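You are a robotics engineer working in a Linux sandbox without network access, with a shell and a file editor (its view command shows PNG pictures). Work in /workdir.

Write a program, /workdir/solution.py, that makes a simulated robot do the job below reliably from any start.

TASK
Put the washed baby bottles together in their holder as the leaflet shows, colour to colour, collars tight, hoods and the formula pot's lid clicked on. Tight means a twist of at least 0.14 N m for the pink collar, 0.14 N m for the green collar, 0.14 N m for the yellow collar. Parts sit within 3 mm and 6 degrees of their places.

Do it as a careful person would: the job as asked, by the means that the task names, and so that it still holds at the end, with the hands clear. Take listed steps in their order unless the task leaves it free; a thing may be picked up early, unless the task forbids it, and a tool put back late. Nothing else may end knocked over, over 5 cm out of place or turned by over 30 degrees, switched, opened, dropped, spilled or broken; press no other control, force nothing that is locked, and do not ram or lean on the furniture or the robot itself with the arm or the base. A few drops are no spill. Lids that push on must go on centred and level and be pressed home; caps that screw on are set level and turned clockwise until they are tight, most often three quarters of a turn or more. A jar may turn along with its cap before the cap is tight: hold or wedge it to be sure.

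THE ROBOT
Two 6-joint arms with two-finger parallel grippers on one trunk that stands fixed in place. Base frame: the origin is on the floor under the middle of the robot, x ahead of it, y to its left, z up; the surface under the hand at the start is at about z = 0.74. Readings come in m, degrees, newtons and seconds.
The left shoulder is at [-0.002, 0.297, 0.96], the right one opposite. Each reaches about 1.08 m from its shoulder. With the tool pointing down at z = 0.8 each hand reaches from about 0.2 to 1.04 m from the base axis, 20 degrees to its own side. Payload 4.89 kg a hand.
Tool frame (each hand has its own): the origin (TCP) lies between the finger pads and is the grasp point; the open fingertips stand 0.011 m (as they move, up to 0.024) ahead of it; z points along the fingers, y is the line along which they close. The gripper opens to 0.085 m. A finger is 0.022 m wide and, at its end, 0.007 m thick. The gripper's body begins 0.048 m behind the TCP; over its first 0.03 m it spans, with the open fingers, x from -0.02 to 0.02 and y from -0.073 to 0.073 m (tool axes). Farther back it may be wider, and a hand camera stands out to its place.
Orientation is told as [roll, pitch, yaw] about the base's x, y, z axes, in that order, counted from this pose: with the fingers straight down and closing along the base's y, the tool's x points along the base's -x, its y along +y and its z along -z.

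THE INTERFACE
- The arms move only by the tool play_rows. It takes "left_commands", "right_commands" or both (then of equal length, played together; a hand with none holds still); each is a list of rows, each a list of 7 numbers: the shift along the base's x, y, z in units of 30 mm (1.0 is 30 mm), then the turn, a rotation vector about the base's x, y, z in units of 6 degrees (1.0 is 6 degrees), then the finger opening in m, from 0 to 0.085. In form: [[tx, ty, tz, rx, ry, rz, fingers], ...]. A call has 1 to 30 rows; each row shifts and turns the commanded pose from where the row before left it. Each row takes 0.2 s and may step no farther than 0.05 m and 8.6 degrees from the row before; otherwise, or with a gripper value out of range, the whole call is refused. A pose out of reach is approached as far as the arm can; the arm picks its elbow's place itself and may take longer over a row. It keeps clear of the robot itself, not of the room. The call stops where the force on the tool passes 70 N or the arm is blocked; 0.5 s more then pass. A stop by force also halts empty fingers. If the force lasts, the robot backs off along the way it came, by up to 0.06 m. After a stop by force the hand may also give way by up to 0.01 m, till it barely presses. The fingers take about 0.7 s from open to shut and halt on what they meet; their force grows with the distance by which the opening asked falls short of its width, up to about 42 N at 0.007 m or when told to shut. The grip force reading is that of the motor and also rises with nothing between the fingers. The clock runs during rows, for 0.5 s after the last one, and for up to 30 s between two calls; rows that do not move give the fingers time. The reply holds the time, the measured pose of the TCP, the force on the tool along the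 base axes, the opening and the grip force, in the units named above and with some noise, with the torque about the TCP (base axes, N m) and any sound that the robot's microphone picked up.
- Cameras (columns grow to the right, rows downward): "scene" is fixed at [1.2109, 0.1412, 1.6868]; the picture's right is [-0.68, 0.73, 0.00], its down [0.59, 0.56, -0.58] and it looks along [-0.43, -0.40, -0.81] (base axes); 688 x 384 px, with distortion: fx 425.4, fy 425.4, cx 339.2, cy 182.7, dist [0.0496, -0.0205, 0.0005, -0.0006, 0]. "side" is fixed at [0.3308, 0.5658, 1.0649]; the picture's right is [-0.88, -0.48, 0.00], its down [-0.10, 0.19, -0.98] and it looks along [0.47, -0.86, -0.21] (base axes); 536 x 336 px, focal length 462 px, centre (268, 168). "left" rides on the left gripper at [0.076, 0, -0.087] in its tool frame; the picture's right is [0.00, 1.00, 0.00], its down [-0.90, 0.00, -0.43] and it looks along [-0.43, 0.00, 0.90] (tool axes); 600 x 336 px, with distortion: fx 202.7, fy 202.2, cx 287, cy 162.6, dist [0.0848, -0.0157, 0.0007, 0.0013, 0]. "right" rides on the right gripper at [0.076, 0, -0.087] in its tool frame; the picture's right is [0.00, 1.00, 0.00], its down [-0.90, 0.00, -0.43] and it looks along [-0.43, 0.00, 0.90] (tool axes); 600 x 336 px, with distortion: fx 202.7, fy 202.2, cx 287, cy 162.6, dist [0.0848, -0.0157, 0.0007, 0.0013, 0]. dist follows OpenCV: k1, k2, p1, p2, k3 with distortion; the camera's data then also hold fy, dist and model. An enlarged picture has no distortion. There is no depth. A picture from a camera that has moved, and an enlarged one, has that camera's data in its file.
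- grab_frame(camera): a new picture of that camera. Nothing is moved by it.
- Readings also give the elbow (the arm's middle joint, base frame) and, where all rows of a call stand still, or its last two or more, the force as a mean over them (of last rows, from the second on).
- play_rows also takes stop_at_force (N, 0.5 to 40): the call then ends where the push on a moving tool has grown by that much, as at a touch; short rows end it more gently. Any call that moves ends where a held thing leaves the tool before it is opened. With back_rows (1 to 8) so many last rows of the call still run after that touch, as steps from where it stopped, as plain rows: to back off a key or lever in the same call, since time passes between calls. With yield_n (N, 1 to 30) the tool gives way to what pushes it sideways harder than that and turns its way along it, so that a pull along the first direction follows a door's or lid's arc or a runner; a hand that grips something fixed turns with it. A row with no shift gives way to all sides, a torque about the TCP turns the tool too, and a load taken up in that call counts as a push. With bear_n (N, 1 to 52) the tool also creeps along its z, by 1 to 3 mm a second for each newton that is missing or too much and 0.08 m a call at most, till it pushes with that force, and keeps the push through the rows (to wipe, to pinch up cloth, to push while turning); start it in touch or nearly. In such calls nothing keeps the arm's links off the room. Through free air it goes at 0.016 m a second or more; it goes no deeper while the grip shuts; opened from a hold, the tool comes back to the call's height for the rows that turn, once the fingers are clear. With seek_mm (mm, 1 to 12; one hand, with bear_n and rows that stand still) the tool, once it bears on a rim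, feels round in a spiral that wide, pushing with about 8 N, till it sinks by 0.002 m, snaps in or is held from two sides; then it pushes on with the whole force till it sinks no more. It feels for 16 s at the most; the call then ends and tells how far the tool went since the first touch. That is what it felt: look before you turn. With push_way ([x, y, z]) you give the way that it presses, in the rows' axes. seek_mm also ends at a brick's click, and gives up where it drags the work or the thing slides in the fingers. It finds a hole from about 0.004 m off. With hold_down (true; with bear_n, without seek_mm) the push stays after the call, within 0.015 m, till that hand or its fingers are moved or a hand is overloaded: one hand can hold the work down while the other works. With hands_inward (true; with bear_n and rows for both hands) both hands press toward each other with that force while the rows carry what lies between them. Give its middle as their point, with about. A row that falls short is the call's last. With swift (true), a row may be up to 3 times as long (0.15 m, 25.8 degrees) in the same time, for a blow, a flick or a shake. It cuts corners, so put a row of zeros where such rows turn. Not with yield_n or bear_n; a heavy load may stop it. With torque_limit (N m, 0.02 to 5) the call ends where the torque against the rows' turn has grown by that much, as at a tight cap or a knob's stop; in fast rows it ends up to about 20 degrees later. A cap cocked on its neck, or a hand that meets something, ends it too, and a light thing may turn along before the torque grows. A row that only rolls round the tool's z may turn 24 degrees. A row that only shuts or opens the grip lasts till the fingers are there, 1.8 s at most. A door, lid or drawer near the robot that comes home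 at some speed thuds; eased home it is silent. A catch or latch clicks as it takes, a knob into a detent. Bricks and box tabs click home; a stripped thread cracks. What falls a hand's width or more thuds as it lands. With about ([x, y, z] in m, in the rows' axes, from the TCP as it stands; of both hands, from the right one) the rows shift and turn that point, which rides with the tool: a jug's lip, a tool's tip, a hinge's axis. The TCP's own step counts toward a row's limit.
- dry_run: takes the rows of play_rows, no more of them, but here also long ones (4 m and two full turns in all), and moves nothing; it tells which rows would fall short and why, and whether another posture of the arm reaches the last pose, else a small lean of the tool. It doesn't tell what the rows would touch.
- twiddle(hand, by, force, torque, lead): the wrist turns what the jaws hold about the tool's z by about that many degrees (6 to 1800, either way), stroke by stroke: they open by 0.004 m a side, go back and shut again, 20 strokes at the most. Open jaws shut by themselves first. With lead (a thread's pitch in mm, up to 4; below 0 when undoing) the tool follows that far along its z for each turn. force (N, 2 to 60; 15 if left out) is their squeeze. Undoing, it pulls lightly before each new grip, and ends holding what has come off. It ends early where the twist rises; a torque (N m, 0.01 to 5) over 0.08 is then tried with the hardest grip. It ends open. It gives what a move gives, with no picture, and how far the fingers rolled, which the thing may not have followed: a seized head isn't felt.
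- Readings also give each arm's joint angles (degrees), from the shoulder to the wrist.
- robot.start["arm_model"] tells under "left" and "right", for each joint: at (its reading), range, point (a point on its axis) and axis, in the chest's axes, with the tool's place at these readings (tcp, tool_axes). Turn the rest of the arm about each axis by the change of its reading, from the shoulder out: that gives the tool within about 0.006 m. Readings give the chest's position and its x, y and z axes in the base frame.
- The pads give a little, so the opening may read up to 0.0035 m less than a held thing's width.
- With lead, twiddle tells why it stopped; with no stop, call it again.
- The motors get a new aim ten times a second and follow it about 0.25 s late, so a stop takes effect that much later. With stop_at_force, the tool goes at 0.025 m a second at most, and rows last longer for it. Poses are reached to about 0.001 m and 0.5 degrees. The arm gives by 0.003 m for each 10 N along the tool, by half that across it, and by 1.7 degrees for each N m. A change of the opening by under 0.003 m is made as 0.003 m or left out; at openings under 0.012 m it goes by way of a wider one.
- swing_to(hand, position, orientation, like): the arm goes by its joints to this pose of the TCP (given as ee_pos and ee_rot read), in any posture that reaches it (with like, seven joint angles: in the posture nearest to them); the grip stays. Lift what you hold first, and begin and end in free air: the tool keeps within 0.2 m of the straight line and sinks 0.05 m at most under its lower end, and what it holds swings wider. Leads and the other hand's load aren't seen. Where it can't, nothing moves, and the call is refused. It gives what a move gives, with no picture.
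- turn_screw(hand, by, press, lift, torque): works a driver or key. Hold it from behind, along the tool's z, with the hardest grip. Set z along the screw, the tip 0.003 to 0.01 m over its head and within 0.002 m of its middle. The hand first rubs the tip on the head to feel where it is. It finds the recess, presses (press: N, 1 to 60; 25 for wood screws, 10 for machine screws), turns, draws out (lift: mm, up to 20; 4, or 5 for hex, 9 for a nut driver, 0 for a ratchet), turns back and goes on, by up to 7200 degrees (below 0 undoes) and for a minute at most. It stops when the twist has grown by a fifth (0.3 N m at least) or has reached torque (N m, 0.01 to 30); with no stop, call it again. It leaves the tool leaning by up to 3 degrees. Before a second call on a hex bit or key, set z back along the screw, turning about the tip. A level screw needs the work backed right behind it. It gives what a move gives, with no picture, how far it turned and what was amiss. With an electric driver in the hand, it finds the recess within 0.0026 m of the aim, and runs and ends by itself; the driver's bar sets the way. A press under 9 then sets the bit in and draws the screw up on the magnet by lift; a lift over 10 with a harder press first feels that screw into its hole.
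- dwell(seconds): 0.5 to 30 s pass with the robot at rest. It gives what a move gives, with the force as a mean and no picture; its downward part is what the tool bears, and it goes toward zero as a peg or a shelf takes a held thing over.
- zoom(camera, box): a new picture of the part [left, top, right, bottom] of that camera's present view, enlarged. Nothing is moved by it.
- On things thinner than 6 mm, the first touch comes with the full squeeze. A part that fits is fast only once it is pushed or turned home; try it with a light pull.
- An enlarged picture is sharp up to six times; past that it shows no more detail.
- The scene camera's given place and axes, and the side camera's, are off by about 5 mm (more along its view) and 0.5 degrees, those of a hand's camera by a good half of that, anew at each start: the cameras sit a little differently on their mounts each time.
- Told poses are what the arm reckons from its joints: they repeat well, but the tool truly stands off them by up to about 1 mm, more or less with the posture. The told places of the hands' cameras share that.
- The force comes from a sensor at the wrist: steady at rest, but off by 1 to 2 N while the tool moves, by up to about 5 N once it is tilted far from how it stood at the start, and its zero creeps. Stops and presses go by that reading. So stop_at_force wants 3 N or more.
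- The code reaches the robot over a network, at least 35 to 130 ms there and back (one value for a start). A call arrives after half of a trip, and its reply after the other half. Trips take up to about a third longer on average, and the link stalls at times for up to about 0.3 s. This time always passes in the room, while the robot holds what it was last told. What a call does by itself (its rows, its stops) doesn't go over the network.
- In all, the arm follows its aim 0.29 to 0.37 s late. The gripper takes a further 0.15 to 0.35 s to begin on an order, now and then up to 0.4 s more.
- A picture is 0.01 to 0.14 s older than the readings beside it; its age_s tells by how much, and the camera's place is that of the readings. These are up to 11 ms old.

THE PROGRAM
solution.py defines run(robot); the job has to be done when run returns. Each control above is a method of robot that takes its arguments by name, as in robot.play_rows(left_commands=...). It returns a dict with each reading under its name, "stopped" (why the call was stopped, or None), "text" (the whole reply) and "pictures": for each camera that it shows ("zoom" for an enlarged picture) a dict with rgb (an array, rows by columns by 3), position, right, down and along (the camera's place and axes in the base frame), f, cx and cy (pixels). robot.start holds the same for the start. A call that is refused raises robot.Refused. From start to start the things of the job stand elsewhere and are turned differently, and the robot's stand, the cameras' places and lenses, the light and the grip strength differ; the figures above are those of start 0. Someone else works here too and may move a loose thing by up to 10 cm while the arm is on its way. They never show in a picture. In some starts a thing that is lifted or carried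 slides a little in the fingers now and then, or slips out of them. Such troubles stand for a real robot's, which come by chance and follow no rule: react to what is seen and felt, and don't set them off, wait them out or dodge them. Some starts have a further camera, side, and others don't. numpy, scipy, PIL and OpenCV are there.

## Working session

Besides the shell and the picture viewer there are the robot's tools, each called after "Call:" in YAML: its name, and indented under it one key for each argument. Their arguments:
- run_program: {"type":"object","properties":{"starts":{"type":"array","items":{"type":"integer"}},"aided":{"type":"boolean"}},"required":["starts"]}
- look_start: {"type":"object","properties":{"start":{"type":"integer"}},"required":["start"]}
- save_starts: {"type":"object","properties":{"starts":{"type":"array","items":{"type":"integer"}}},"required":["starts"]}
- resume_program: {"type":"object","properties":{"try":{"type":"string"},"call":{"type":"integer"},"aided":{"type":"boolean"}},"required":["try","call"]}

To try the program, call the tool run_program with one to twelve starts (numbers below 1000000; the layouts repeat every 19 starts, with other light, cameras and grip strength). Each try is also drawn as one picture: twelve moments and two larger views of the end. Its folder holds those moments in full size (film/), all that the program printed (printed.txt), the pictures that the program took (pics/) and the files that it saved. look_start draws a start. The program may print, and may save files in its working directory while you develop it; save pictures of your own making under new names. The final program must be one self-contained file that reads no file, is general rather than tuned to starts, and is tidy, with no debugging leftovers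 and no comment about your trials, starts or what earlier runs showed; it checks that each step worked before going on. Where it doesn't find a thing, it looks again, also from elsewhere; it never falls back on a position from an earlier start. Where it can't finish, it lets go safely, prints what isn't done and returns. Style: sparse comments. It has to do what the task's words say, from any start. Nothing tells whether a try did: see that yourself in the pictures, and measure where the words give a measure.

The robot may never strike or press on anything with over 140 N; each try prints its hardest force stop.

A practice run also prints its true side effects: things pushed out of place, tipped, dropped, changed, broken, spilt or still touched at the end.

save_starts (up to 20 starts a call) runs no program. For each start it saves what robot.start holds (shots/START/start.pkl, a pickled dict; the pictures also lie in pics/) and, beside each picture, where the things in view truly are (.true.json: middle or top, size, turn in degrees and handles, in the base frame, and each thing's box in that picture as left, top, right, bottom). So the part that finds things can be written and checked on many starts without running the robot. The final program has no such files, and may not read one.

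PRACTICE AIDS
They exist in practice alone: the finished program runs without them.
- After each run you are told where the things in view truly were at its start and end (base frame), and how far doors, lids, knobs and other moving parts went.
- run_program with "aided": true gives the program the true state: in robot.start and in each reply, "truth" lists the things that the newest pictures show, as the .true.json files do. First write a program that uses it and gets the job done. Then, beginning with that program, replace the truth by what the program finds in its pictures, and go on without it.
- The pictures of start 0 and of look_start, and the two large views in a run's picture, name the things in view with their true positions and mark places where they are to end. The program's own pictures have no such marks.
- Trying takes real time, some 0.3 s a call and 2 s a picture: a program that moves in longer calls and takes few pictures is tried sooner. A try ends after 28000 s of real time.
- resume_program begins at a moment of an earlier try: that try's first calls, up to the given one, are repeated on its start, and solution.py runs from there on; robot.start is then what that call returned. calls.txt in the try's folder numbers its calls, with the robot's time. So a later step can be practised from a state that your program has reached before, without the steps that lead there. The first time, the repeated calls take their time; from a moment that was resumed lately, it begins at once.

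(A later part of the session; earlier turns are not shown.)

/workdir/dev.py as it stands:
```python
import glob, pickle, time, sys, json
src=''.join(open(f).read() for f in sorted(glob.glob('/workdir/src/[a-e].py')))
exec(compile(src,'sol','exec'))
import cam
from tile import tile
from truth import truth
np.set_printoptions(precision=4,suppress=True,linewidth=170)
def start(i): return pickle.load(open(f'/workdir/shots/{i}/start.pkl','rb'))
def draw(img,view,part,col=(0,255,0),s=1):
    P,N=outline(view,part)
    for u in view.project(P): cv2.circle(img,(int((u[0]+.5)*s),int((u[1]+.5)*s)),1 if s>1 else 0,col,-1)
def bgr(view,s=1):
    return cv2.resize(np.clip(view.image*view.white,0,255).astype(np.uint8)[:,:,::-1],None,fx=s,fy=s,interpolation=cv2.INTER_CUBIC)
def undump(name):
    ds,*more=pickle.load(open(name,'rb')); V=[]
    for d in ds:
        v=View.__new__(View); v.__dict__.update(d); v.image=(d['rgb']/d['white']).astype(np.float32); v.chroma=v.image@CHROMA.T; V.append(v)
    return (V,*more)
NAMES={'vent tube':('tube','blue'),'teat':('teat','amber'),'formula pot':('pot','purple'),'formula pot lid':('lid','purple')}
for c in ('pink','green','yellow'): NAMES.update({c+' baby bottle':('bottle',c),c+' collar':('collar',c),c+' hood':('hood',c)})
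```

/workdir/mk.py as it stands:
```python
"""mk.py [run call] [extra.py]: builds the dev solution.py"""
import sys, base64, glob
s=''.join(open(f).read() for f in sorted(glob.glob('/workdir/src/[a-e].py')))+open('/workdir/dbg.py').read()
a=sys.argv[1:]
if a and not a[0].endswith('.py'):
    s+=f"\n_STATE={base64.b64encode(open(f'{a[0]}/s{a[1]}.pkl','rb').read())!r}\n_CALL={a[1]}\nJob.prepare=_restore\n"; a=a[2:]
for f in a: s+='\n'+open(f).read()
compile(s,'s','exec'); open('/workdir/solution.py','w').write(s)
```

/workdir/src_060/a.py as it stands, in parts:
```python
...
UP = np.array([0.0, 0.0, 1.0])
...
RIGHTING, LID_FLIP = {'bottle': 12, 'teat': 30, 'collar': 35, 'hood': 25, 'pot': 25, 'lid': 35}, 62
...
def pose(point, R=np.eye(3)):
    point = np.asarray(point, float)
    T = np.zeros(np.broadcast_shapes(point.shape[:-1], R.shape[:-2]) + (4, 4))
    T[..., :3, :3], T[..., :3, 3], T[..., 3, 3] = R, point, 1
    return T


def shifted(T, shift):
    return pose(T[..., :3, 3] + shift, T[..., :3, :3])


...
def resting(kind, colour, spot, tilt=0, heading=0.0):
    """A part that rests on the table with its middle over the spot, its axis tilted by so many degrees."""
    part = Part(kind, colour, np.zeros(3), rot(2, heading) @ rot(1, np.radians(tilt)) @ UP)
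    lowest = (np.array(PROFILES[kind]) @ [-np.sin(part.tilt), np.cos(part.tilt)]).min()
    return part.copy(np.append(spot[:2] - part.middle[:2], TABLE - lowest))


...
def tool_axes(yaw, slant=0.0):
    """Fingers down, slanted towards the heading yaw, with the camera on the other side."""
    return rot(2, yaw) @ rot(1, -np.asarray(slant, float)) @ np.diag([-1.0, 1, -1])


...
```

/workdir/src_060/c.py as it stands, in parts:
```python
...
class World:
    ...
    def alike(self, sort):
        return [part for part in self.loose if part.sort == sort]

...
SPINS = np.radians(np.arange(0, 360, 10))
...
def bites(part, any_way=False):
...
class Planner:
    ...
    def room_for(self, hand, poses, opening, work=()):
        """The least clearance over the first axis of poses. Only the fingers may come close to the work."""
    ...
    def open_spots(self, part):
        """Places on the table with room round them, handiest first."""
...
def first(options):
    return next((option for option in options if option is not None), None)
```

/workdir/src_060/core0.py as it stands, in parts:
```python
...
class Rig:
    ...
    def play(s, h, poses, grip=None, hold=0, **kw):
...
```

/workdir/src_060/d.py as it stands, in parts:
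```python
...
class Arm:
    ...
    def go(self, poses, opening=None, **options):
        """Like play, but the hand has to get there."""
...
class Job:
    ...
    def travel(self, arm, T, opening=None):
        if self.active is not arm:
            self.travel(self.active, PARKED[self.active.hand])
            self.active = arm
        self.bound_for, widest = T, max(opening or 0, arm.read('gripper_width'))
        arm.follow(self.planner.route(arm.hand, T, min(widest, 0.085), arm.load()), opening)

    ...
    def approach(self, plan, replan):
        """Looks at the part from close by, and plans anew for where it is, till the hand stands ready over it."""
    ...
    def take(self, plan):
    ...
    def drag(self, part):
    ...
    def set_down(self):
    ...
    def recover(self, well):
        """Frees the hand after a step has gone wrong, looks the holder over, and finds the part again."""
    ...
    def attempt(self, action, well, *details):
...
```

```bash
cd /workdir; cat chk.py; python chk.py 060; grep -h -A3 " drag " runs/060_start*/log.txt | cut -c1-200 | head -30; grep -n -B12 -A8 "stands too high" runs/060_start18/log.txt | cut -c1-200; cat t73.py
```

```text
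"""chk.py RUN: lists what each try printed"""
import glob,sys
for d in sorted(glob.glob(f'runs/{sys.argv[1]}_*')):
    print(d, open(d+'/calls.txt').read().splitlines()[-1], '|', ' / '.join(open(d+'/printed.txt').read().splitlines()))
runs/060_start0 832 1643.6 s play_rows | At the yellow well: the part slipped out of the fingers. / At the yellow well: the part slipped out of the fingers. / At the yellow well: the part slipped out of the fingers. / At the yellow well: the part slipped out of the fingers. / At the yellow well: the part slipped out of the fingers. / At the green well: the part slipped out of the fingers. / At the green well: the part slipped out of the fingers. / At the purple well: the part slipped out of the fingers. / The bottles and the pot are put together.
runs/060_start1 973 1937.5 s play_rows | At the green well: the part slipped out of the fingers. / At the green well: the part slipped out of the fingers. / At the green well: the part slipped out of the fingers. / At the yellow well: the part slipped out of the fingers. / At the yellow well: the part slipped out of the fingers. / At the yellow well: the part slipped out of the fingers. / At the green well: the part slipped out of the fingers. / At the yellow well: the part slipped out of the fingers. / At the yellow well: the part slipped out of the fingers. / At the yellow well: the part slipped out of the fingers. / At the purple well: the part slipped out of the fingers. / At the purple well: the part slipped out of the fingers. / The bottles and the pot are put together.
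runs/060_start16 950 1922.3 s play_rows | At the pink well: the part slipped out of the fingers. / At the green well: the part slipped out of the fingers. / At the pink well: the part slipped out of the fingers. / At the green well: the part slipped out of the fingers. / At the green well: the part slipped out of the fingers. / At the green well: the part slipped out of the fingers. / At the pink well: the part slipped out of the fingers. / The bottles and the pot are put together.
runs/060_start17 877 1718.3 s play_rows | At the green well: the part slipped out of the fingers. / At the green well: the part slipped out of the fingers. / At the yellow well: the part slipped out of the fingers. / At the green well: the part slipped out of the fingers. / At the green well: the part slipped out of the fingers. / The bottles and the pot are put together.
runs/060_start18 887 1799.4 s play_rows | At the green well: the part stands too high. / At the yellow well: the part slipped out of the fingers. / At the yellow well: the part slipped out of the fingers. / At the yellow well: the part slipped out of the fingers. / At the green well: the part slipped out of the fingers. / At the pink well: the part slipped out of the fingers. / At the pink well: the part slipped out of the fingers. / At the pink well: the part slipped out of the fingers. / At the pink well: the part is not where it was. / At the green well: the part slipped out of the fingers. / The bottles and the pot are put together.
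runs/060_start23 1036 2044.4 s play_rows | At the yellow well: the part slipped out of the fingers. / At the pink well: the part slipped out of the fingers. / At the yellow well: the part slipped out of the fingers. / At the pink well: the part slipped out of the fingers. / At the pink well: the part slipped out of the fingers. / At the green well: the part slipped out of the fingers. / At the green well: the part slipped out of the fingers. / At the purple well: the part slipped out of the fingers. / At the purple well: the part slipped out of the fingers. / At the purple well: the part slipped out of the fingers. / At the purple well: the part slipped out of the fingers. / The bottles and the pot are put together.
runs/060_start24 890 1764.1 s play_rows | At the pink well: the part slipped out of the fingers. / At the yellow well: the part slipped out of the fingers. / At the yellow well: the part slipped out of the fingers. / At the purple well: the part slipped out of the fingers. / At the purple well: the part slipped out of the fingers. / At the purple well: the part slipped out of the fingers. / At the purple well: the part slipped out of the fingers. / The bottles and the pot are put together.
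runs/060_start25 885 1836.4 s play_rows | At the green well: the part slipped out of the fingers. / At the green well: the part slipped out of the fingers. / At the yellow well: the part slipped out of the fingers. / At the yellow well: the part slipped out of the fingers. / At the yellow well: the part slipped out of the fingers. / At the green well: the part slipped out of the fingers. / At the green well: the part slipped out of the fingers. / At the green well: the part slipped out of the fingers. / The bottles and the pot are put together.
21-89/v17   in hand 0.7255 0.0324 19.2 0.8785 [-0.933 -0.657 -0.280] prior err [0.6, -0.1, -0.1] tilt 0/1 fit err [-0.3, -0.8, -0.4] tilt 2/1
22-95/v17   lowered 0.007549 [-0.100 0.400 0.900]
23-102/v17   tap -0.0005364 tube
24-104/v18   track 0.9661 [-1.25 0.001]
25-104/v18   confirm tube 0.7451 [-0.254 0.280] err [-0.6, -0.3, 0.5] tilt 0/0
26-104/v18   hole [0.385 0.365] err [-0.3, 0.0, 0.5] tilt 0/0
27-107/v19 take right tube blue [0.791 0.131 0.751] 0.9226 err [-0.0, -0.4, -0.1] tilt 80/80 open 0.054 slant 50 True 
28-112/v19   width 0.0324 18.6
29-115/v20   track 0 [0.000 0.000]
30-115/v20   in hand 0.6981 0.0324 18.3 0.766 [-1.06 1.88 -2.67] prior err [0.0, 0.3, 1.7] tilt 0/1 fit err [-1.0, 2.2, -0.9] tilt 2/1
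31-118/v20   lowered 0.004677 [-0.200 -0.400 0.200]
32-127/v20   tap 0.003464 tube
33:128/v20 TROUBLE green ('tube',) the part stands too high
34-134/v22   track 0.9984 [1.28 0.093]
35-134/v22   confirm tube 0.7838 [-0.001 -0.166] err [1.0, -0.0, 0.5] tilt 0/0
36-134/v22   hole [0.081 0.053] err [1.1, 0.0, 0.5] tilt 0/0
37-134/v22   confirm tube 0.8681 [0.936 -0.754] err [-3.0, 5.7, -3.5] tilt 0/12
38-134/v22   hole [-0.820 2.98] err [-3.9, 8.7, -3.5] tilt 0/12
39-139/v22   tap 0.002464 tube
40-141/v23   track 0.9968 [-0.209 0.100]
41-141/v23   confirm tube 0.78 [1.46 -2.3] err [-1.6, 5.5, -2.5] tilt 0/10
from dev import *
import re
# every drop: where the dropped part truly is in the next pictures
out=[]
for f in sorted(glob.glob(f'runs/{sys.argv[1]}_*/log.txt')):
    run=f.split('/')[1]; L=open(f).read().splitlines()
    for i,l in enumerate(L):
        if ' DROP ' in l or ('left the tool' in l and '!' in l):
            v=int(l.split()[0].split('/v')[1]); prev=[x for x in L[:i] if ' take ' in x][-1].split(); kind,col=prev[3:5]
            def things(k):
                try: tr=pickle.load(open(f'runs/{run}/v{k}.pkl','rb'))[3]
                except FileNotFoundError: return []
                tr=tr['things'] if isinstance(tr,dict) else tr
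                return [t for t in tr if NAMES.get(t['name'])==(kind,col)]
            old=things(v); new=[t for t in things(v+1)+things(v+2) if all(norm(np.array(t['centre'])-o['centre'])>0.004 for o in old)]
            nxt=[]
            for x in L[i+1:]:
                if ' DROP ' in x or ('left the tool' in x and '!' in x) or ' lowered' in x: break
                if 'TROUBLE' in x and 'slipped' not in x: nxt.append(x.split(') ')[-1][:22])
            t=new[0] if new else None
            odd = nxt or (t and (t['foot_top_z'][0]>0.743))
            if odd: print(run[4:],l.split()[0],kind,col,t and (t['centre'],t['tilt']),len(nxt),nxt[:3])
            out.append(1)
print(len(out))
```

```bash
cd /workdir; sed -n 41,100p runs/060_start18/log.txt | cut -c1-190; python t73.py 060
```

```text
141/v23   confirm tube 0.78 [1.46 -2.3] err [-1.6, 5.5, -2.5] tilt 0/10
141/v23   hole [-0.720 2.07] err [-2.3, 7.6, -2.5] tilt 0/10
144/v24 take right tube blue [0.755 0.006 0.760] 0.823 err [-1.2, -1.7, 9.3] tilt 95/81 open 0.054 slant 90 False 
149/v24   width 0.032 18.4
151/v24    ! None heard: thud
151/v24 DROP tube blue [0.545 -0.047 0.848]
151/v24 TROUBLE yellow ('tube',) the part slipped out of the fingers
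157/v26   track 0.9919 [0.251 0.019]
157/v26   confirm tube 0.8661 [-0.031 0.002] err [1.1, 0.1, 0.5] tilt 0/0
157/v26   hole [0.072 0.107] err [1.2, 0.2, 0.5] tilt 0/0
157/v26   confirm tube 0.8043 [0.104 -2.16] err [-2.0, 5.4, -2.5] tilt 0/10
157/v26   hole [-0.635 2.29] err [-2.6, 7.7, -2.5] tilt 0/10
157/v26   patch ('tube', 'blue') [0.590 -0.080 0.755]
166/v30   flat err [-0.4, -0.3, -0.1] tilt 81/81 0.9336
166/v30     free 0.8409 True False [0.959 0.921 0.935 0.862] err [-0.4, -0.3, -0.0] tilt 81/81
166/v30     free 0.8388 True False [0.959 0.922 0.935 0.863] err [-0.4, -0.3, -0.1] tilt 81/81
166/v30     free 0.8393 True False [0.959 0.921 0.935 0.862] err [-0.4, -0.3, -0.0] tilt 81/81
166/v30     free 0.8363 True False [0.959 0.922 0.935 0.862] err [-0.4, -0.3, -0.0] tilt 81/81
166/v30     free 0.3425 True True [0.881 0.485 0.532 0.873] err [-17.2, 4.9, 34.1] tilt 151/81
166/v30   pinned (np.False_, array([ 0.62055175, -0.09327305,  0.75087892]), 'err [-0.4, -0.3, -0.1] tilt 81/81')
169/v31 take right tube blue [0.620 -0.093 0.751] 0.8831 err [-0.9, -0.0, 0.0] tilt 80/81 open 0.054 slant 40 True 
174/v31   width 0.0324 18.3
176/v31    ! None heard: thud, thud
176/v31 DROP tube blue [0.734 -0.253 1.04]
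176/v31 TROUBLE yellow ('tube',) the part slipped out of the fingers
182/v33   track 0.9952 [-0.105 -0.095]
182/v33   confirm tube 0.8584 [-0.038 -0.160] err [1.0, -0.0, 0.5] tilt 0/0
182/v33   hole [-0.005 0.047] err [1.0, 0.0, 0.5] tilt 0/0
182/v33   confirm tube 0.8 [0.553 -2.33] err [-2.1, 5.3, -2.5] tilt 0/10
182/v33   hole [-0.556 2.26] err [-2.7, 7.6, -2.5] tilt 0/10
198/v41   patch ('tube', 'blue') [0.530 -0.260 0.755]
207/v45   flat err [-0.6, 0.5, 0.2] tilt 81/81 0.9239
207/v45     free 0.8279 True False [0.983 0.895 0.930 0.934] err [-0.5, 0.5, 0.2] tilt 81/81
207/v45     free 0.3354 False True [0.779 0.858 0.704 0.959] err [34.1, -13.6, -25.6] tilt 28/81
207/v45     free 0.8279 True False [0.983 0.895 0.930 0.934] err [-0.5, 0.5, 0.2] tilt 81/81
207/v45   pinned (np.False_, array([ 0.49840561, -0.26651881,  0.75116377]), 'err [-0.6, 0.5, 0.2] tilt 81/81')
210/v46 take right tube blue [0.498 -0.267 0.751] 0.8619 err [-0.6, -0.2, -0.4] tilt 81/81 open 0.021 slant 80 False 
215/v46   width 0.0076 31.6
217/v46    ! None heard: thud, thud
217/v46 DROP tube blue [0.495 -0.140 0.896]
217/v46 TROUBLE yellow ('tube',) the part slipped out of the fingers
223/v48   track 0.9968 [-0.014 0.048]
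223/v48   confirm tube 0.8919 [-0.036 -0.036] err [0.9, 0.0, 0.5] tilt 0/0
223/v48   hole [0.041 0.103] err [1.0, 0.1, 0.5] tilt 0/0
223/v48   confirm tube 0.75 [0.673 -2.22] err [-2.1, 5.4, -2.5] tilt 0/10
223/v48   hole [-0.672 2.34] err [-2.7, 7.7, -2.5] tilt 0/10
227/v50   patch ('tube', 'blue') [0.390 0.050 0.815]
236/v54   flat None 0.45
236/v54   pinned None
236/v54   patch ('tube', 'blue') [0.370 0.130 0.755]
246/v58   flat err [0.3, 0.2, 0.2] tilt 81/81 0.8656
246/v58     free 0.7579 True False [0.952 0.902 0.953 0.900] err [0.3, 0.3, 0.2] tilt 81/81
246/v58     free 0.3511 False True [0.632 0.840 0.987 0.496] err [-0.8, -15.3, -23.4] tilt 31/81
246/v58     free 0.7579 True False [0.952 0.902 0.953 0.900] err [0.3, 0.3, 0.2] tilt 81/81
246/v58     free 0.3376 False True [0.667 0.769 0.977 0.508] err [0.0, -25.7, -28.8] tilt 15/81
246/v58     free 0.3035 False True [0.782 0.818 0.566 0.563] err [10.0, -20.0, -27.2] tilt 21/81
246/v58     free 0.3092 False True [0.548 0.791 0.446 0.874] err [13.9, -0.4, -7.9] tilt 69/81
246/v58   pinned (np.False_, array([0.36831997, 0.13617049, 0.75117223]), 'err [0.3, 0.2, 0.2] tilt 81/81')
249/v59 take right tube blue [0.368 0.136 0.751] 0.8707 err [-0.0, -0.2, 0.1] tilt 81/81 open 0.054 slant 40 True 
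254/v59   width 0.032 19.2
start17 325/v58 teat amber ([0.658, -0.115, 0.878], 0) 0 []
start18 455/v97 collar pink ([0.659, -0.236, 0.75], 180) 1 ['the part is not where ']
start23 597/v78 hood pink ([0.547, -0.217, 0.789], 37) 0 []
67
```

```bash
cd /workdir; sed -n 100,165p runs/060_start18/log.txt | cut -c1-190; grep -h -B2 -A14 "DROP lid" runs/060_start23/log.txt | cut -c1-170 | grep -v "free\|confirm\|track" | head -60
```

```text
254/v59   width 0.032 19.2
257/v60   track 0.9556 [0.848 -0.747]
257/v60   in hand 0.7451 0.032 18.8 0.8662 [-1.47 -1.34 -2.25] prior err [0.2, -1.0, 0.1] tilt 0/0 fit err [-1.3, -2.3, -2.2] tilt 1/0
260/v60   lowered 0.005661 [0.000 -0.300 0.200]
267/v60   tap -0.0002364 tube
269/v61   track 0.9858 [-0.647 0.607]
269/v61   confirm tube 0.5833 [-0.614 1.42] err [-0.3, 0.8, 0.5] tilt 0/0
269/v61   hole [-0.335 -1.28] err [-0.6, -0.4, 0.5] tilt 0/0
272/v62 take right teat amber [0.644 -0.079 0.759] 0.9315 err [-0.6, -1.1, -0.0] tilt 0/0 open 0.053 slant 0 True 
277/v62   width 0.022 6.2
280/v63   track 0.9574 [-1.64 0.175]
280/v63   confirm tube 0.8182 [0.090 0.099] err [-0.3, 0.3, 0.5] tilt 0/0
280/v63   hole [-0.165 -0.449] err [-0.5, -0.2, 0.5] tilt 0/0
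280/v63   in hand 0.5682 0.022 6.3 0.8247 [-1.66 0.568 -0.565] prior err [0.4, -0.9, 0.2] tilt 0/2 fit err [-1.2, -0.4, -0.4] tilt 2/2
284/v63   lowered 0.008797
286/v63   flange -0.0006088 0 [-0.200 0.400 3]
289/v64   track 0.9802 [0.077 -0.182]
289/v64   confirm teat 0.883 [0.600 -1.23] err [-0.7, -0.6, 0.0] tilt 0/0
292/v65 take right teat amber [0.877 -0.306 0.759] 0.7753 err [-1.1, -0.1, 0.0] tilt 0/0 open 0.053 slant 0 True 
297/v65   width 0.022 7.1
299/v65    ! None heard: thud
299/v65 DROP teat amber [0.796 -0.245 0.929]
299/v65 TROUBLE green ('teat',) the part slipped out of the fingers
305/v67   track 0.9935 [1.53 0.225]
305/v67   confirm teat 0.8429 [0.304 0.581] err [1.0, 0.2, 0.0] tilt 0/0
305/v67   confirm tube 0.7 [0.483 -2.37] err [-2.1, 5.4, -2.5] tilt 0/10
305/v67   hole [-0.512 2.27] err [-2.6, 7.7, -2.5] tilt 0/10
305/v67   confirm tube 0.663 [-0.323 1.35] err [-1.0, 1.1, 0.5] tilt 0/0
305/v67   hole [0.233 -1.2] err [-0.7, -0.1, 0.5] tilt 0/0
305/v67   patch ('teat', 'amber') [0.850 -0.280 0.775]
313/v71   flat err [-0.3, -0.4, 0.6] tilt 110/110 1.062
313/v71     free 0.9647 True False [0.908 0.921 0.951 0.898] err [-0.3, -0.3, 0.6] tilt 110/110
313/v71     free 0.9647 True False [0.908 0.919 0.951 0.898] err [-0.3, -0.3, 0.6] tilt 110/110
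313/v71     free 0.4081 True True [0.860 0.882 0.885 0.866] err [2.9, 15.5, 3.9] tilt 79/110
313/v71     free 0.4494 True True [0.764 0.878 0.943 0.764] err [1.9, 12.1, 10.5] tilt 46/110
313/v71     free 0.4675 True False [0.842 0.724 0.966 0.901] err [6.7, 15.3, -1.3] tilt 115/110
313/v71     free 0.9619 True False [0.904 0.925 0.946 0.898] err [-0.3, -0.3, 0.6] tilt 111/110
313/v71   pinned (np.False_, array([ 0.85970872, -0.28836482,  0.7505805 ]), 'err [-0.3, -0.4, 0.6] tilt 110/110')
316/v72 take right teat amber [0.693 -0.438 0.759] 0.7886 err [-0.3, -0.1, -0.0] tilt 0/0 open 0.053 slant 0 True 
321/v72   width 0.0216 7.5
324/v73   track 0.9967 [-0.540 -0.427]
324/v73   confirm tube 0.8333 [0.874 -2.27] err [-2.2, 5.0, -2.5] tilt 0/10
324/v73   hole [-0.277 2.02] err [-2.5, 7.0, -2.5] tilt 0/10
324/v73   in hand 0.6136 0.0216 7.2 0.8512 [0.606 -0.739 -1.03] prior err [-0.6, 0.3, -0.8] tilt 0/2 fit err [0.1, -0.4, -1.8] tilt 1/2
331/v73   lowered 0.007274
333/v73   flange 0.005791 0 [0.100 0.100 0.500]
337/v73   lowered 0.007091
339/v73   flange -0.001109 1 [0.500 0.500 1.8]
342/v74   track 0.993 [0.306 0.305]
342/v74   confirm teat 0.8958 [-1.22 -1.06] err [0.5, -0.7, -0.0] tilt 0/0
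345/v75 take right teat amber [0.861 -0.288 0.750] 0.6788 err [0.6, 0.4, 0.1] tilt 110/110 open 0.053 slant -85 False 
350/v75   width 0.022 6.8
353/v76   in hand 0.74 0.022 6.6 0.8763 [-0.462 -0.392 -3.17] prior err [0.2, -0.2, 0.1] tilt 30/30 fit err [-0.3, -0.6, -3.1] tilt 30/30
355/v76   set down [0.600 -0.120 0.765] -0.003168
360/v77 take right teat amber [0.608 -0.129 0.759] 0.936 err [-0.6, -1.0, 0.0] tilt 0/0 open 0.053 slant 0 True 
365/v77   width 0.022 6.6
368/v78   track 0.9938 [0.694 -0.181]
368/v78   confirm tube 0.5455 [-0.145 -0.441] err [-0.4, -0.8, 0.5] tilt 0/0
368/v78   hole [0.142 0.327] err [-0.3, -0.5, 0.5] tilt 0/0
368/v78   in hand 0.7111 0.022 6.7 0.8433 [-0.618 -1.46 0.449] prior err [0.0, 0.7, -0.9] tilt 0/2 fit err [-0.6, -0.7, -0.5] tilt 0/2
372/v78   lowered 0.00914
374/v78   flange -0.001209 0 [-0.200 -0.400 1.5]
377/v79   track 0.9634 [-0.355 0.134]
377/v79   confirm teat 0.5532 [0.476 -0.013] err [-0.2, -0.4, 0.0] tilt 0/0
380/v80 take right collar pink [0.653 -0.258 0.750] 0.8331 err [-0.4, -0.8, 0.0] tilt 0/0 open 0.068 slant 0 True 
385/v80   width 0.0468 31.4
994/v162 take right lid purple [0.460 -0.160 0.747] 0.9656 T? open 0.074 slant 0 True 
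999/v162   width 0.0551 37.1
1001/v162 DROP lid purple [0.482 -0.180 0.861]
1001/v162 TROUBLE purple ('lid',) the part slipped out of the fingers
1007/v164   patch ('lid', 'purple') [0.490 -0.180 0.755]
1016/v168   flat T? 1.074
1016/v168   pinned (np.False_, array([ 0.4817684 , -0.17562821,  0.74649985]), 'T?')
1018/v169   way up True T?
1019/v169 take right lid purple [0.482 -0.176 0.746] 0.9347 T? open 0.074 slant 0 True 
```

```bash
cd /workdir; cat > x10.py <<'EOF'
def _work(self):
    world, planner = self.world, self.planner
    def flip(well):
        part = world.alike(('lid', 'purple'))[0]
        def replan(p):
            spots = list(islice(planner.open_spots(p), 10))
            goals = [resting('lid', 'purple', s, 180 - LID_FLIP, h) for s in spots for h in np.radians((180, 135, 225, 90, 270, 45, 315, 0))]
            return first(planner.plan('right', p, b, goals) for b in bites(p))
        plan = replan(part)
        if plan is None:
            print('no flip plan'); return
        self.take(self.approach(plan, replan)); self.set_down()
        self.touched = world.loose[-1]
        self.recover('purple')
        print('lid now', [(p.middle.round(3), np.degrees(p.tilt).round()) for p in world.alike(('lid', 'purple'))])
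    self.attempt(flip, 'purple')
    for step in [('pot', 'purple'), ('lid', 'purple')]:
        for _ in range(8):
            if step not in self.done:
                self.attempt(self.add, *step[::-1])
    print(self.done)
    for sort in [('tube', 'blue'), ('teat', 'amber'), ('collar', 'pink'), ('hood', 'green')]:
        def dr(well):
            part = world.alike(sort)[0]; before = part.middle
            self.drag(part)
            print(sort, before.round(3), [(p.middle.round(3), np.degrees(p.tilt).round()) for p in world.alike(sort)])
        self.attempt(dr, 'pink')
Job.work = _work
EOF
python mk.py x10.py
```

```text
(no output)
```

Call:
run_program:
  starts: [0,4,7]
  aided: true

```text
start 0: the program ran to its end; ended at 377 s after 169 calls; force stops 0; side effects: none; picture: runs/061_start0/film.png
truly, at the start (base frame, m): pink baby bottle middle [0.821, -0.471, 0.795], turned 53.0 degrees; vent tube middle [0.738, 0.057, 0.751], turned -42.0 degrees; teat middle [0.703, -0.391, 0.759], turned 116.0 degrees; green baby bottle middle [0.824, -0.006, 0.795], turned 106.0 degrees; vent tube middle [0.909, -0.208, 0.751], turned -29.0 degrees; teat middle [0.639, -0.422, 0.759], turned 172.0 degrees; yellow baby bottle middle [0.995, 0.02, 0.795], turned 24.0 degrees; vent tube middle [0.705, -0.231, 0.751], turned -100.0 degrees; teat middle [0.608, -0.511, 0.759], turned -98.0 degrees; formula pot middle [0.732, -0.569, 0.771], turned 77.0 degrees; pink collar middle [0.595, -0.114, 0.75], turned -67.0 degrees; pink hood middle [0.574, -0.425, 0.763], turned -14.0 degrees; green collar middle [0.833, -0.574, 0.75], turned -80.0 degrees; green hood middle [0.583, -0.216, 0.763], turned 56.0 degrees; yellow collar middle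 [0.902, -0.399, 0.75], turned 63.0 degrees; yellow hood middle [0.681, -0.125, 0.763], turned -5.0 degrees
truly, at the end (base frame, m): pink baby bottle middle [0.821, -0.471, 0.795], turned 53.0 degrees; vent tube middle [0.725, 0.031, 0.751], turned -44.0 degrees; teat middle [0.703, -0.391, 0.759], turned 116.0 degrees; green baby bottle middle [0.824, -0.006, 0.795], turned 106.0 degrees; vent tube middle [0.909, -0.208, 0.751], turned -29.0 degrees; teat middle [0.639, -0.422, 0.759], turned 172.0 degrees; yellow baby bottle middle [0.995, 0.02, 0.795], turned 24.0 degrees; vent tube middle [0.705, -0.231, 0.751], turned -100.0 degrees; teat middle [0.608, -0.511, 0.759], turned -98.0 degrees; formula pot middle [0.808, -0.374, 0.777], turned 96.0 degrees; pink collar middle [0.583, -0.086, 0.75], turned -65.0 degrees; pink hood middle [0.574, -0.425, 0.763], turned -14.0 degrees; green collar middle [0.833, -0.574, 0.75], turned -80.0 degrees; green hood middle [0.584, -0.239, 0.763], turned 56.0 degrees; yellow collar middle [0.902, -0.399, 0.75], turned 63.0 degrees; yellow hood middle [0.681, -0.125, 0.763], turned -5.0 degrees
no flip plan
At the purple well: there is no way to get at the part.
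At the purple well: there is no way to get at the part.
At the purple well: there is no way to get at the part.
{('lid', 'purple'), ('pot', 'purple')}
('tube', 'blue') [0.74  0.057 0.751] [(array([ 0.705, -0.231,  0.75 ]), np.float64(80.0)), (array([ 0.907, -0.208,  0.751]), np.float64(80.0)), (array([0.727, 0.033, 0.751]), np.float64(81.0))]
('teat', 'amber') [ 0.701 -0.387  0.759] [(array([ 0.609, -0.509,  0.759]), np.float64(0.0)), (array([ 0.64 , -0.421,  0.759]), np.float64(0.0)), (array([ 0.704, -0.39 ,  0.759]), np.float64(0.0))]
('collar', 'pink') [ 0.599 -0.113  0.75 ] [(array([ 0.584, -0.085,  0.749]), np.float64(1.0))]
('hood', 'green') [ 0.583 -0.216  0.763] [(array([ 0.585, -0.238,  0.763]), np.float64(0.0))]
Not done: bottle in the pink well, bottle in the green well, bottle in the yellow well, tube in the pink well, tube in the green well, tube in the yellow well, teat in the pink well, teat in the green well, teat in the yellow well, collar in the pink well, collar in the green well, collar in the yellow well, hood in the pink well, hood in the green well, hood in the yellow well.

start 4: the program ran to its end; ended at 333 s after 149 calls; force stops 0; side effects: none; picture: runs/061_start4/film.png
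truly, at the start (base frame, m): pink baby bottle middle [0.706, -0.232, 0.795], turned -171.0 degrees; vent tube middle [0.381, 0.253, 0.751], turned 57.0 degrees; teat middle [0.711, 0.222, 0.759], turned -133.0 degrees; green baby bottle middle [0.631, 0.066, 0.795], turned -26.0 degrees; vent tube middle [0.389, -0.089, 0.751], turned 100.0 degrees; teat middle [0.422, -0.227, 0.759], turned -15.0 degrees; yellow baby bottle middle [0.717, -0.11, 0.795], turned 99.0 degrees; vent tube middle [0.568, 0.212, 0.76], turned -16.0 degrees; teat middle [0.551, -0.517, 0.759], turned -83.0 degrees; formula pot middle [0.803, -0.444, 0.771], turned -165.0 degrees; pink collar middle [0.358, 0.077, 0.75], turned 150.0 degrees; pink hood middle [0.457, -0.447, 0.763], turned 53.0 degrees; green collar middle [0.647, -0.443, 0.75], turned -55.0 degrees; green hood middle [0.5, -0.214, 0.763], turned 156.0 degrees; yellow collar middle [0.549, 0.108, 0.75], turned 79.0 degrees; yellow hood middle [0.453, 0.114, 0.763], turned 58.0 degrees
truly, at the end (base frame, m): pink baby bottle middle [0.706, -0.232, 0.795], turned -171.0 degrees; vent tube middle [0.381, 0.253, 0.751], turned 57.0 degrees; teat middle [0.628, 0.183, 0.759], turned -140.0 degrees; green baby bottle middle [0.631, 0.066, 0.795], turned -26.0 degrees; vent tube middle [0.389, -0.089, 0.751], turned 100.0 degrees; teat middle [0.422, -0.227, 0.759], turned -15.0 degrees; yellow baby bottle middle [0.717, -0.11, 0.795], turned 99.0 degrees; vent tube middle [0.555, 0.204, 0.759], turned -23.0 degrees; teat middle [0.551, -0.517, 0.759], turned -83.0 degrees; formula pot middle [0.608, -0.274, 0.777], turned -155.0 degrees; pink collar middle [0.36, 0.056, 0.75], turned 150.0 degrees; pink hood middle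 [0.457, -0.447, 0.763], turned 53.0 degrees; green collar middle [0.647, -0.443, 0.75], turned -55.0 degrees; green hood middle [0.502, -0.202, 0.763], turned 156.0 degrees; yellow collar middle [0.549, 0.108, 0.75], turned 79.0 degrees; yellow hood middle [0.453, 0.114, 0.763], turned 58.0 degrees
no flip plan
{('lid', 'purple'), ('pot', 'purple')}
('tube', 'blue') [0.57  0.215 0.761] [(array([ 0.387, -0.085,  0.751]), np.float64(80.0)), (array([0.381, 0.256, 0.75 ]), np.float64(80.0)), (array([0.556, 0.206, 0.759]), np.float64(95.0))]
('teat', 'amber') [0.712 0.222 0.759] [(array([ 0.421, -0.223,  0.759]), np.float64(0.0)), (array([ 0.548, -0.514,  0.759]), np.float64(0.0)), (array([0.628, 0.184, 0.759]), np.float64(0.0))]
('collar', 'pink') [0.359 0.081 0.75 ] [(array([0.36 , 0.058, 0.749]), np.float64(0.0))]
('hood', 'green') [ 0.499 -0.214  0.763] [(array([ 0.502, -0.2  ,  0.763]), np.float64(0.0))]
Not done: bottle in the pink well, bottle in the green well, bottle in the yellow well, tube in the pink well, tube in the green well, tube in the yellow well, teat in the pink well, teat in the green well, teat in the yellow well, collar in the pink well, collar in the green well, collar in the yellow well, hood in the pink well, hood in the green well, hood in the yellow well.

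start 7: the program ran to its end; ended at 328 s after 146 calls; force stops 0; side effects: none; picture: runs/061_start7/film.png
truly, at the start (base frame, m): pink baby bottle middle [0.636, -0.482, 0.795], turned -94.0 degrees; vent tube middle [1.078, 0.076, 0.751], turned 179.0 degrees; teat middle [0.628, -0.04, 0.759], turned 126.0 degrees; green baby bottle middle [0.882, 0.162, 0.795], turned -20.0 degrees; vent tube middle [0.925, 0.065, 0.751], turned 152.0 degrees; teat middle [0.697, -0.023, 0.759], turned 38.0 degrees; yellow baby bottle middle [0.795, -0.082, 0.795], turned -43.0 degrees; vent tube middle [0.824, 0.079, 0.751], turned -24.0 degrees; teat middle [0.936, -0.357, 0.759], turned 88.0 degrees; formula pot middle [0.672, -0.297, 0.771], turned 24.0 degrees; pink collar middle [0.631, 0.122, 0.75], turned -122.0 degrees; pink hood middle [1.008, -0.208, 0.763], turned 70.0 degrees; green collar middle [0.853, -0.389, 0.75], turned 102.0 degrees; green hood middle [1.002, -0.061, 0.763], turned -120.0 degrees; yellow collar middle [0.763, -0.491, 0.75], turned 71.0 degrees; yellow hood middle [0.714, 0.181, 0.763], turned 142.0 degrees
truly, at the end (base frame, m): pink baby bottle middle [0.636, -0.482, 0.795], turned -94.0 degrees; vent tube middle [1.078, 0.076, 0.751], turned 179.0 degrees; teat middle [0.66, 0.048, 0.759], turned 124.0 degrees; green baby bottle middle [0.882, 0.162, 0.795], turned -20.0 degrees; vent tube middle [0.925, 0.065, 0.751], turned 152.0 degrees; teat middle [0.697, -0.023, 0.759], turned 38.0 degrees; yellow baby bottle middle [0.795, -0.082, 0.795], turned -43.0 degrees; vent tube middle [0.784, 0.087, 0.751], turned 129.0 degrees; teat middle [0.936, -0.357, 0.759], turned 88.0 degrees; formula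 pot middle [0.907, -0.274, 0.777], turned 24.0 degrees; pink collar middle [0.615, 0.095, 0.75], turned -124.0 degrees; pink hood middle [1.008, -0.208, 0.763], turned 70.0 degrees; green collar middle [0.853, -0.389, 0.75], turned 102.0 degrees; green hood middle [1.004, -0.089, 0.763], turned -120.0 degrees; yellow collar middle [0.763, -0.491, 0.75], turned 71.0 degrees; yellow hood middle [0.714, 0.181, 0.763], turned 142.0 degrees
no flip plan
{('pot', 'purple'), ('lid', 'purple')}
('tube', 'blue') [0.827 0.081 0.751] [(array([0.926, 0.065, 0.752]), np.float64(81.0)), (array([1.078, 0.076, 0.752]), np.float64(81.0)), (array([0.786, 0.088, 0.751]), np.float64(81.0))]
('teat', 'amber') [ 0.629 -0.04   0.759] [(array([ 0.698, -0.023,  0.759]), np.float64(0.0)), (array([ 0.938, -0.357,  0.759]), np.float64(0.0)), (array([0.661, 0.048, 0.759]), np.float64(0.0))]
('collar', 'pink') [0.632 0.123 0.75 ] [(array([0.616, 0.095, 0.75 ]), np.float64(0.0))]
('hood', 'green') [ 0.999 -0.056  0.763] [(array([ 1.005, -0.088,  0.763]), np.float64(0.0))]
Not done: bottle in the pink well, bottle in the green well, bottle in the yellow well, tube in the pink well, tube in the green well, tube in the yellow well, teat in the pink well, teat in the green well, teat in the yellow well, collar in the pink well, collar in the green well, collar in the yellow well, hood in the pink well, hood in the green well, hood in the yellow well.
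```

```bash
cd /workdir; cut -c1-170 runs/061_start0/log.txt | grep -v "free\|confirm" | head -40; cat > x10.py <<'EOF'
def _work(self):
    world, planner = self.world, self.planner
    def flip(well):
        part = world.alike(('lid', 'purple'))[0]
        def replan(p):
            b = bites(p)[0]._replace(slants=np.radians([45.0]))
            return first(planner.plan('right', p, b, [p]) for b in (b, b._replace(slants=np.radians([35.0])), b._replace(slants=np.radians([25.0]))))
        plan = replan(part)
        self.take(self.approach(plan, replan))
        spot = next(planner.open_spots(part))
        for h in (0.07, 0.09, 0.11, 0.13, 0.16):
            T = pose(spot + UP * h, tool_axes(SPINS, self.plan.slant - np.radians(150) + 0 * SPINS))
            room, q = planner.room_for('right', T[None], 0.06)
            if room.max() > 0.01: break
        self.travel(self.right, T[np.argmax(room)])
        self.right.held = None
        self.right.play(opening=0.08)
        self.right.go([shifted(self.right.pose, UP * 0.08)])
        self.recover('purple')
        print('lid now', h, [(p.middle.round(3), np.degrees(p.tilt).round()) for p in world.alike(('lid', 'purple'))])
    for step in [('bottle', 'pink'), ('pot', 'purple'), ('lid', 'purple')]:
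        if step[0] == 'lid': self.attempt(flip, 'purple')
        for _ in range(8):
            if step not in self.done:
                self.attempt(self.add, *step[::-1])
    print(self.done)
Job.work = _work
EOF
python mk.py x10.py
```

```text
0/v-1 spot [0.813 -0.260] 0.8336
9/v3 holder right [0.808 -0.254] 0.9621 [0.000 0.001 -0.003] [0.005 0.001 0.008]
24/v10 take right pot purple [0.733 -0.568 0.771] 0.8803 err [0.9, 0.9, -0.0] tilt 0/0 open 0.07 slant 15 True 
29/v10   width 0.05 41.9
32/v11   track 0.9878 [1.05 -0.099]
32/v11   in hand 0.336 0.05 40.9 0.9422 [0.505 -0.872 -0.006] prior err [-0.5, 1.4, 0.5] tilt 0/0 fit err [-0.0, 0.5, 0.5] tilt 0/0
38/v11   lowered 0.02357 [-0.900 0.300 -0.200]
39/v11   seek 0.0003729 [-0.732 -0.123]  it sank and bears again, or i
41/v11 TROUBLE purple ('lid',) there is no way to get at the part
47/v13   track 0.9909 [-1.09 0.071]
47/v13 TROUBLE purple ('lid',) there is no way to get at the part
53/v15   track 0.9919 [-0.167 0.132]
53/v15 TROUBLE purple ('lid',) there is no way to get at the part
59/v17   track 0.992 [0.239 0.130]
62/v18 take right lid purple [1.08 -0.580 0.746] 0.926 T? open 0.074 slant 35 False 
67/v18   width 0.0552 41.8
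70/v19   in hand 0.2609 0.0552 41.4 0.9106 [1.92 0.718 0.082] prior T? fit T?
72/v19   set down [0.580 0.000 0.746] 0.0004311
76/v20   way up True T?
77/v20 take right lid purple [0.580 0.001 0.747] 0.9017 T? open 0.074 slant 0 True 
82/v20   width 0.0552 41.9
85/v21   track 0.9975 [0.918 0.214]
85/v21   in hand 0.5169 0.0552 41.7 0.9794 [-0.249 0.176 -0.596] prior T? fit T?
91/v21   lowered 0.006476 [0.200 -0.300 0.800]
93/v21    ! None heard: snap
93/v21   pressed -0.001524 12 heard: snap
96/v21 drag right tube [0.740 0.057 0.751] [-0.020 -0.035 0.000] 0 err [2.3, -0.2, 0.3] tilt 80/80
99/v21   on top -0.001408
100/v21   dragged [-18.6 -34 0.192] None
105/v23   patch ('tube', 'blue') [0.710 0.010 0.755]
114/v27   flat err [1.6, 1.5, 0.2] tilt 81/81 0.9353
114/v27   pinned (np.False_, array([0.72656126, 0.03252311, 0.75119472]), 'err [1.6, 1.5, 0.2] tilt 81/81')
114/v27 drag right teat [0.701 -0.387 0.759] [-0.020 0.035 0.000] 0 err [-2.4, 4.4, -0.0] tilt 0/0
117/v27   on top -0.002336
118/v27   dragged [-19.7 34.7 -12] None
123/v29   patch ('teat', 'amber') [0.700 -0.390 0.755]
132/v33   flat err [0.6, 1.1, -0.0] tilt 0/0 1.021
132/v33   pinned (np.False_, array([ 0.70362641, -0.3898552 ,  0.75899998]), 'err [0.6, 1.1, -0.0] tilt 0/0')
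132/v33 drag right collar [0.599 -0.113 0.750] [-0.020 0.035 0.000] 0 err [4.2, 0.6, -0.0] tilt 0/0
135/v33   on top -0.0006363
```

Call:
run_program:
  starts: [0,4,7]
  aided: true

```text
start 0: the program ran to its end; ended at 209 s after 105 calls; force stops 0; side effects: none; picture: runs/062_start0/film.png
truly, at the start (base frame, m): pink baby bottle middle [0.821, -0.471, 0.795], turned 53.0 degrees; vent tube middle [0.738, 0.057, 0.751], turned -42.0 degrees; teat middle [0.703, -0.391, 0.759], turned 116.0 degrees; green baby bottle middle [0.824, -0.006, 0.795], turned 106.0 degrees; vent tube middle [0.909, -0.208, 0.751], turned -29.0 degrees; teat middle [0.639, -0.422, 0.759], turned 172.0 degrees; yellow baby bottle middle [0.995, 0.02, 0.795], turned 24.0 degrees; vent tube middle [0.705, -0.231, 0.751], turned -100.0 degrees; teat middle [0.608, -0.511, 0.759], turned -98.0 degrees; formula pot middle [0.732, -0.569, 0.771], turned 77.0 degrees; pink collar middle [0.595, -0.114, 0.75], turned -67.0 degrees; pink hood middle [0.574, -0.425, 0.763], turned -14.0 degrees; green collar middle [0.833, -0.574, 0.75], turned -80.0 degrees; green hood middle [0.583, -0.216, 0.763], turned 56.0 degrees; yellow collar middle [0.902, -0.399, 0.75], turned 63.0 degrees; yellow hood middle [0.681, -0.125, 0.763], turned -5.0 degrees
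truly, at the end (base frame, m): pink baby bottle middle [0.807, -0.135, 0.801], turned 82.0 degrees; vent tube middle [0.738, 0.057, 0.751], turned -42.0 degrees; teat middle [0.703, -0.391, 0.759], turned 116.0 degrees; green baby bottle middle [0.824, -0.006, 0.795], turned 106.0 degrees; vent tube middle [0.909, -0.208, 0.751], turned -29.0 degrees; teat middle [0.639, -0.422, 0.759], turned 172.0 degrees; yellow baby bottle middle [0.995, 0.02, 0.795], turned 24.0 degrees; vent tube middle [0.705, -0.231, 0.751], turned -100.0 degrees; teat middle [0.608, -0.511, 0.759], turned -98.0 degrees; formula pot middle [0.807, -0.374, 0.777], turned 97.0 degrees; pink collar middle [0.595, -0.114, 0.75], turned -67.0 degrees; pink hood middle [0.574, -0.425, 0.763], turned -14.0 degrees; green collar middle [0.833, -0.574, 0.75], turned -80.0 degrees; green hood middle [0.583, -0.216, 0.763], turned 56.0 degrees; yellow collar middle [0.902, -0.399, 0.75], turned 63.0 degrees; yellow hood middle [0.681, -0.125, 0.763], turned -5.0 degrees
At the purple well: the right arm did not get there: None.
While putting that right: the right arm did not get there: None.
{('lid', 'purple'), ('pot', 'purple'), ('bottle', 'pink')}
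Not done: bottle in the green well, bottle in the yellow well, tube in the pink well, tube in the green well, tube in the yellow well, teat in the pink well, teat in the green well, teat in the yellow well, collar in the pink well, collar in the green well, collar in the yellow well, hood in the pink well, hood in the green well, hood in the yellow well.

start 4: the program ran to its end; ended at 424 s after 193 calls; force stops 0; side effects: none; picture: runs/062_start4/film.png
truly, at the start (base frame, m): pink baby bottle middle [0.706, -0.232, 0.795], turned -171.0 degrees; vent tube middle [0.381, 0.253, 0.751], turned 57.0 degrees; teat middle [0.711, 0.222, 0.759], turned -133.0 degrees; green baby bottle middle [0.631, 0.066, 0.795], turned -26.0 degrees; vent tube middle [0.389, -0.089, 0.751], turned 100.0 degrees; teat middle [0.422, -0.227, 0.759], turned -15.0 degrees; yellow baby bottle middle [0.717, -0.11, 0.795], turned 99.0 degrees; vent tube middle [0.568, 0.212, 0.76], turned -16.0 degrees; teat middle [0.551, -0.517, 0.759], turned -83.0 degrees; formula pot middle [0.803, -0.444, 0.771], turned -165.0 degrees; pink collar middle [0.358, 0.077, 0.75], turned 150.0 degrees; pink hood middle [0.457, -0.447, 0.763], turned 53.0 degrees; green collar middle [0.647, -0.443, 0.75], turned -55.0 degrees; green hood middle [0.5, -0.214, 0.763], turned 156.0 degrees; yellow collar middle [0.549, 0.108, 0.75], turned 79.0 degrees; yellow hood middle [0.453, 0.114, 0.763], turned 58.0 degrees
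truly, at the end (base frame, m): pink baby bottle middle [0.606, -0.037, 0.801], turned -153.0 degrees; vent tube middle [0.381, 0.253, 0.751], turned 57.0 degrees; teat middle [0.711, 0.222, 0.759], turned -133.0 degrees; green baby bottle middle [0.631, 0.066, 0.795], turned -26.0 degrees; vent tube middle [0.389, -0.089, 0.751], turned 100.0 degrees; teat middle [0.422, -0.227, 0.759], turned -15.0 degrees; yellow baby bottle middle [0.717, -0.11, 0.795], turned 99.0 degrees; vent tube middle [0.568, 0.212, 0.76], turned -16.0 degrees; teat middle [0.551, -0.517, 0.759], turned -83.0 degrees; formula pot middle [0.603, -0.276, 0.777], turned -153.0 degrees; pink collar middle [0.358, 0.077, 0.75], turned 150.0 degrees; pink hood middle [0.457, -0.447, 0.763], turned 53.0 degrees; green collar middle [0.647, -0.443, 0.75], turned -55.0 degrees; green hood middle [0.5, -0.214, 0.763], turned 156.0 degrees; yellow collar middle [0.549, 0.108, 0.75], turned 79.0 degrees; yellow hood middle [0.453, 0.114, 0.763], turned 58.0 degrees
lid now 0.16 [(array([ 0.395, -0.348,  0.748]), np.float64(2.0))]
At the purple well: the part is not where it was.
At the purple well: the part is not where it was.
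{('bottle', 'pink'), ('lid', 'purple'), ('pot', 'purple')}
Not done: bottle in the green well, bottle in the yellow well, tube in the pink well, tube in the green well, tube in the yellow well, teat in the pink well, teat in the green well, teat in the yellow well, collar in the pink well, collar in the green well, collar in the yellow well, hood in the pink well, hood in the green well, hood in the yellow well.

start 7: the program ran to its end; ended at 455 s after 206 calls; force stops 0; side effects: none; picture: runs/062_start7/film.png
truly, at the start (base frame, m): pink baby bottle middle [0.636, -0.482, 0.795], turned -94.0 degrees; vent tube middle [1.078, 0.076, 0.751], turned 179.0 degrees; teat middle [0.628, -0.04, 0.759], turned 126.0 degrees; green baby bottle middle [0.882, 0.162, 0.795], turned -20.0 degrees; vent tube middle [0.925, 0.065, 0.751], turned 152.0 degrees; teat middle [0.697, -0.023, 0.759], turned 38.0 degrees; yellow baby bottle middle [0.795, -0.082, 0.795], turned -43.0 degrees; vent tube middle [0.824, 0.079, 0.751], turned -24.0 degrees; teat middle [0.936, -0.357, 0.759], turned 88.0 degrees; formula pot middle [0.672, -0.297, 0.771], turned 24.0 degrees; pink collar middle [0.631, 0.122, 0.75], turned -122.0 degrees; pink hood middle [1.008, -0.208, 0.763], turned 70.0 degrees; green collar middle [0.853, -0.389, 0.75], turned 102.0 degrees; green hood middle [1.002, -0.061, 0.763], turned -120.0 degrees; yellow collar middle [0.763, -0.491, 0.75], turned 71.0 degrees; yellow hood middle [0.714, 0.181, 0.763], turned 142.0 degrees
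truly, at the end (base frame, m): pink baby bottle middle [0.906, -0.035, 0.801], turned -63.0 degrees; vent tube middle [1.078, 0.076, 0.751], turned 179.0 degrees; teat middle [0.628, -0.04, 0.759], turned 126.0 degrees; green baby bottle middle [0.882, 0.162, 0.795], turned -20.0 degrees; vent tube middle [0.925, 0.065, 0.751], turned 152.0 degrees; teat middle [0.697, -0.023, 0.759], turned 38.0 degrees; yellow baby bottle middle [0.795, -0.082, 0.795], turned -43.0 degrees; vent tube middle [0.824, 0.079, 0.751], turned -24.0 degrees; teat middle [0.936, -0.357, 0.759], turned 88.0 degrees; formula pot middle [0.908, -0.274, 0.777], turned 24.0 degrees; pink collar middle [0.631, 0.122, 0.75], turned -122.0 degrees; pink hood middle [1.008, -0.208, 0.763], turned 70.0 degrees; green collar middle [0.853, -0.389, 0.75], turned 102.0 degrees; green hood middle [1.002, -0.061, 0.763], turned -120.0 degrees; yellow collar middle [0.763, -0.491, 0.75], turned 71.0 degrees; yellow hood middle [0.714, 0.181, 0.763], turned 142.0 degrees
lid now 0.16 [(array([ 0.671, -0.159,  0.748]), np.float64(1.0))]
At the purple well: the part is not where it was.
At the purple well: the part is not where it was.
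At the purple well: the part is not where it was.
{('bottle', 'pink'), ('pot', 'purple')}
Not done: bottle in the green well, bottle in the yellow well, tube in the pink well, tube in the green well, tube in the yellow well, teat in the pink well, teat in the green well, teat in the yellow well, collar in the pink well, collar in the green well, collar in the yellow well, hood in the pink well, hood in the green well, hood in the yellow well, lid in the purple well.
```

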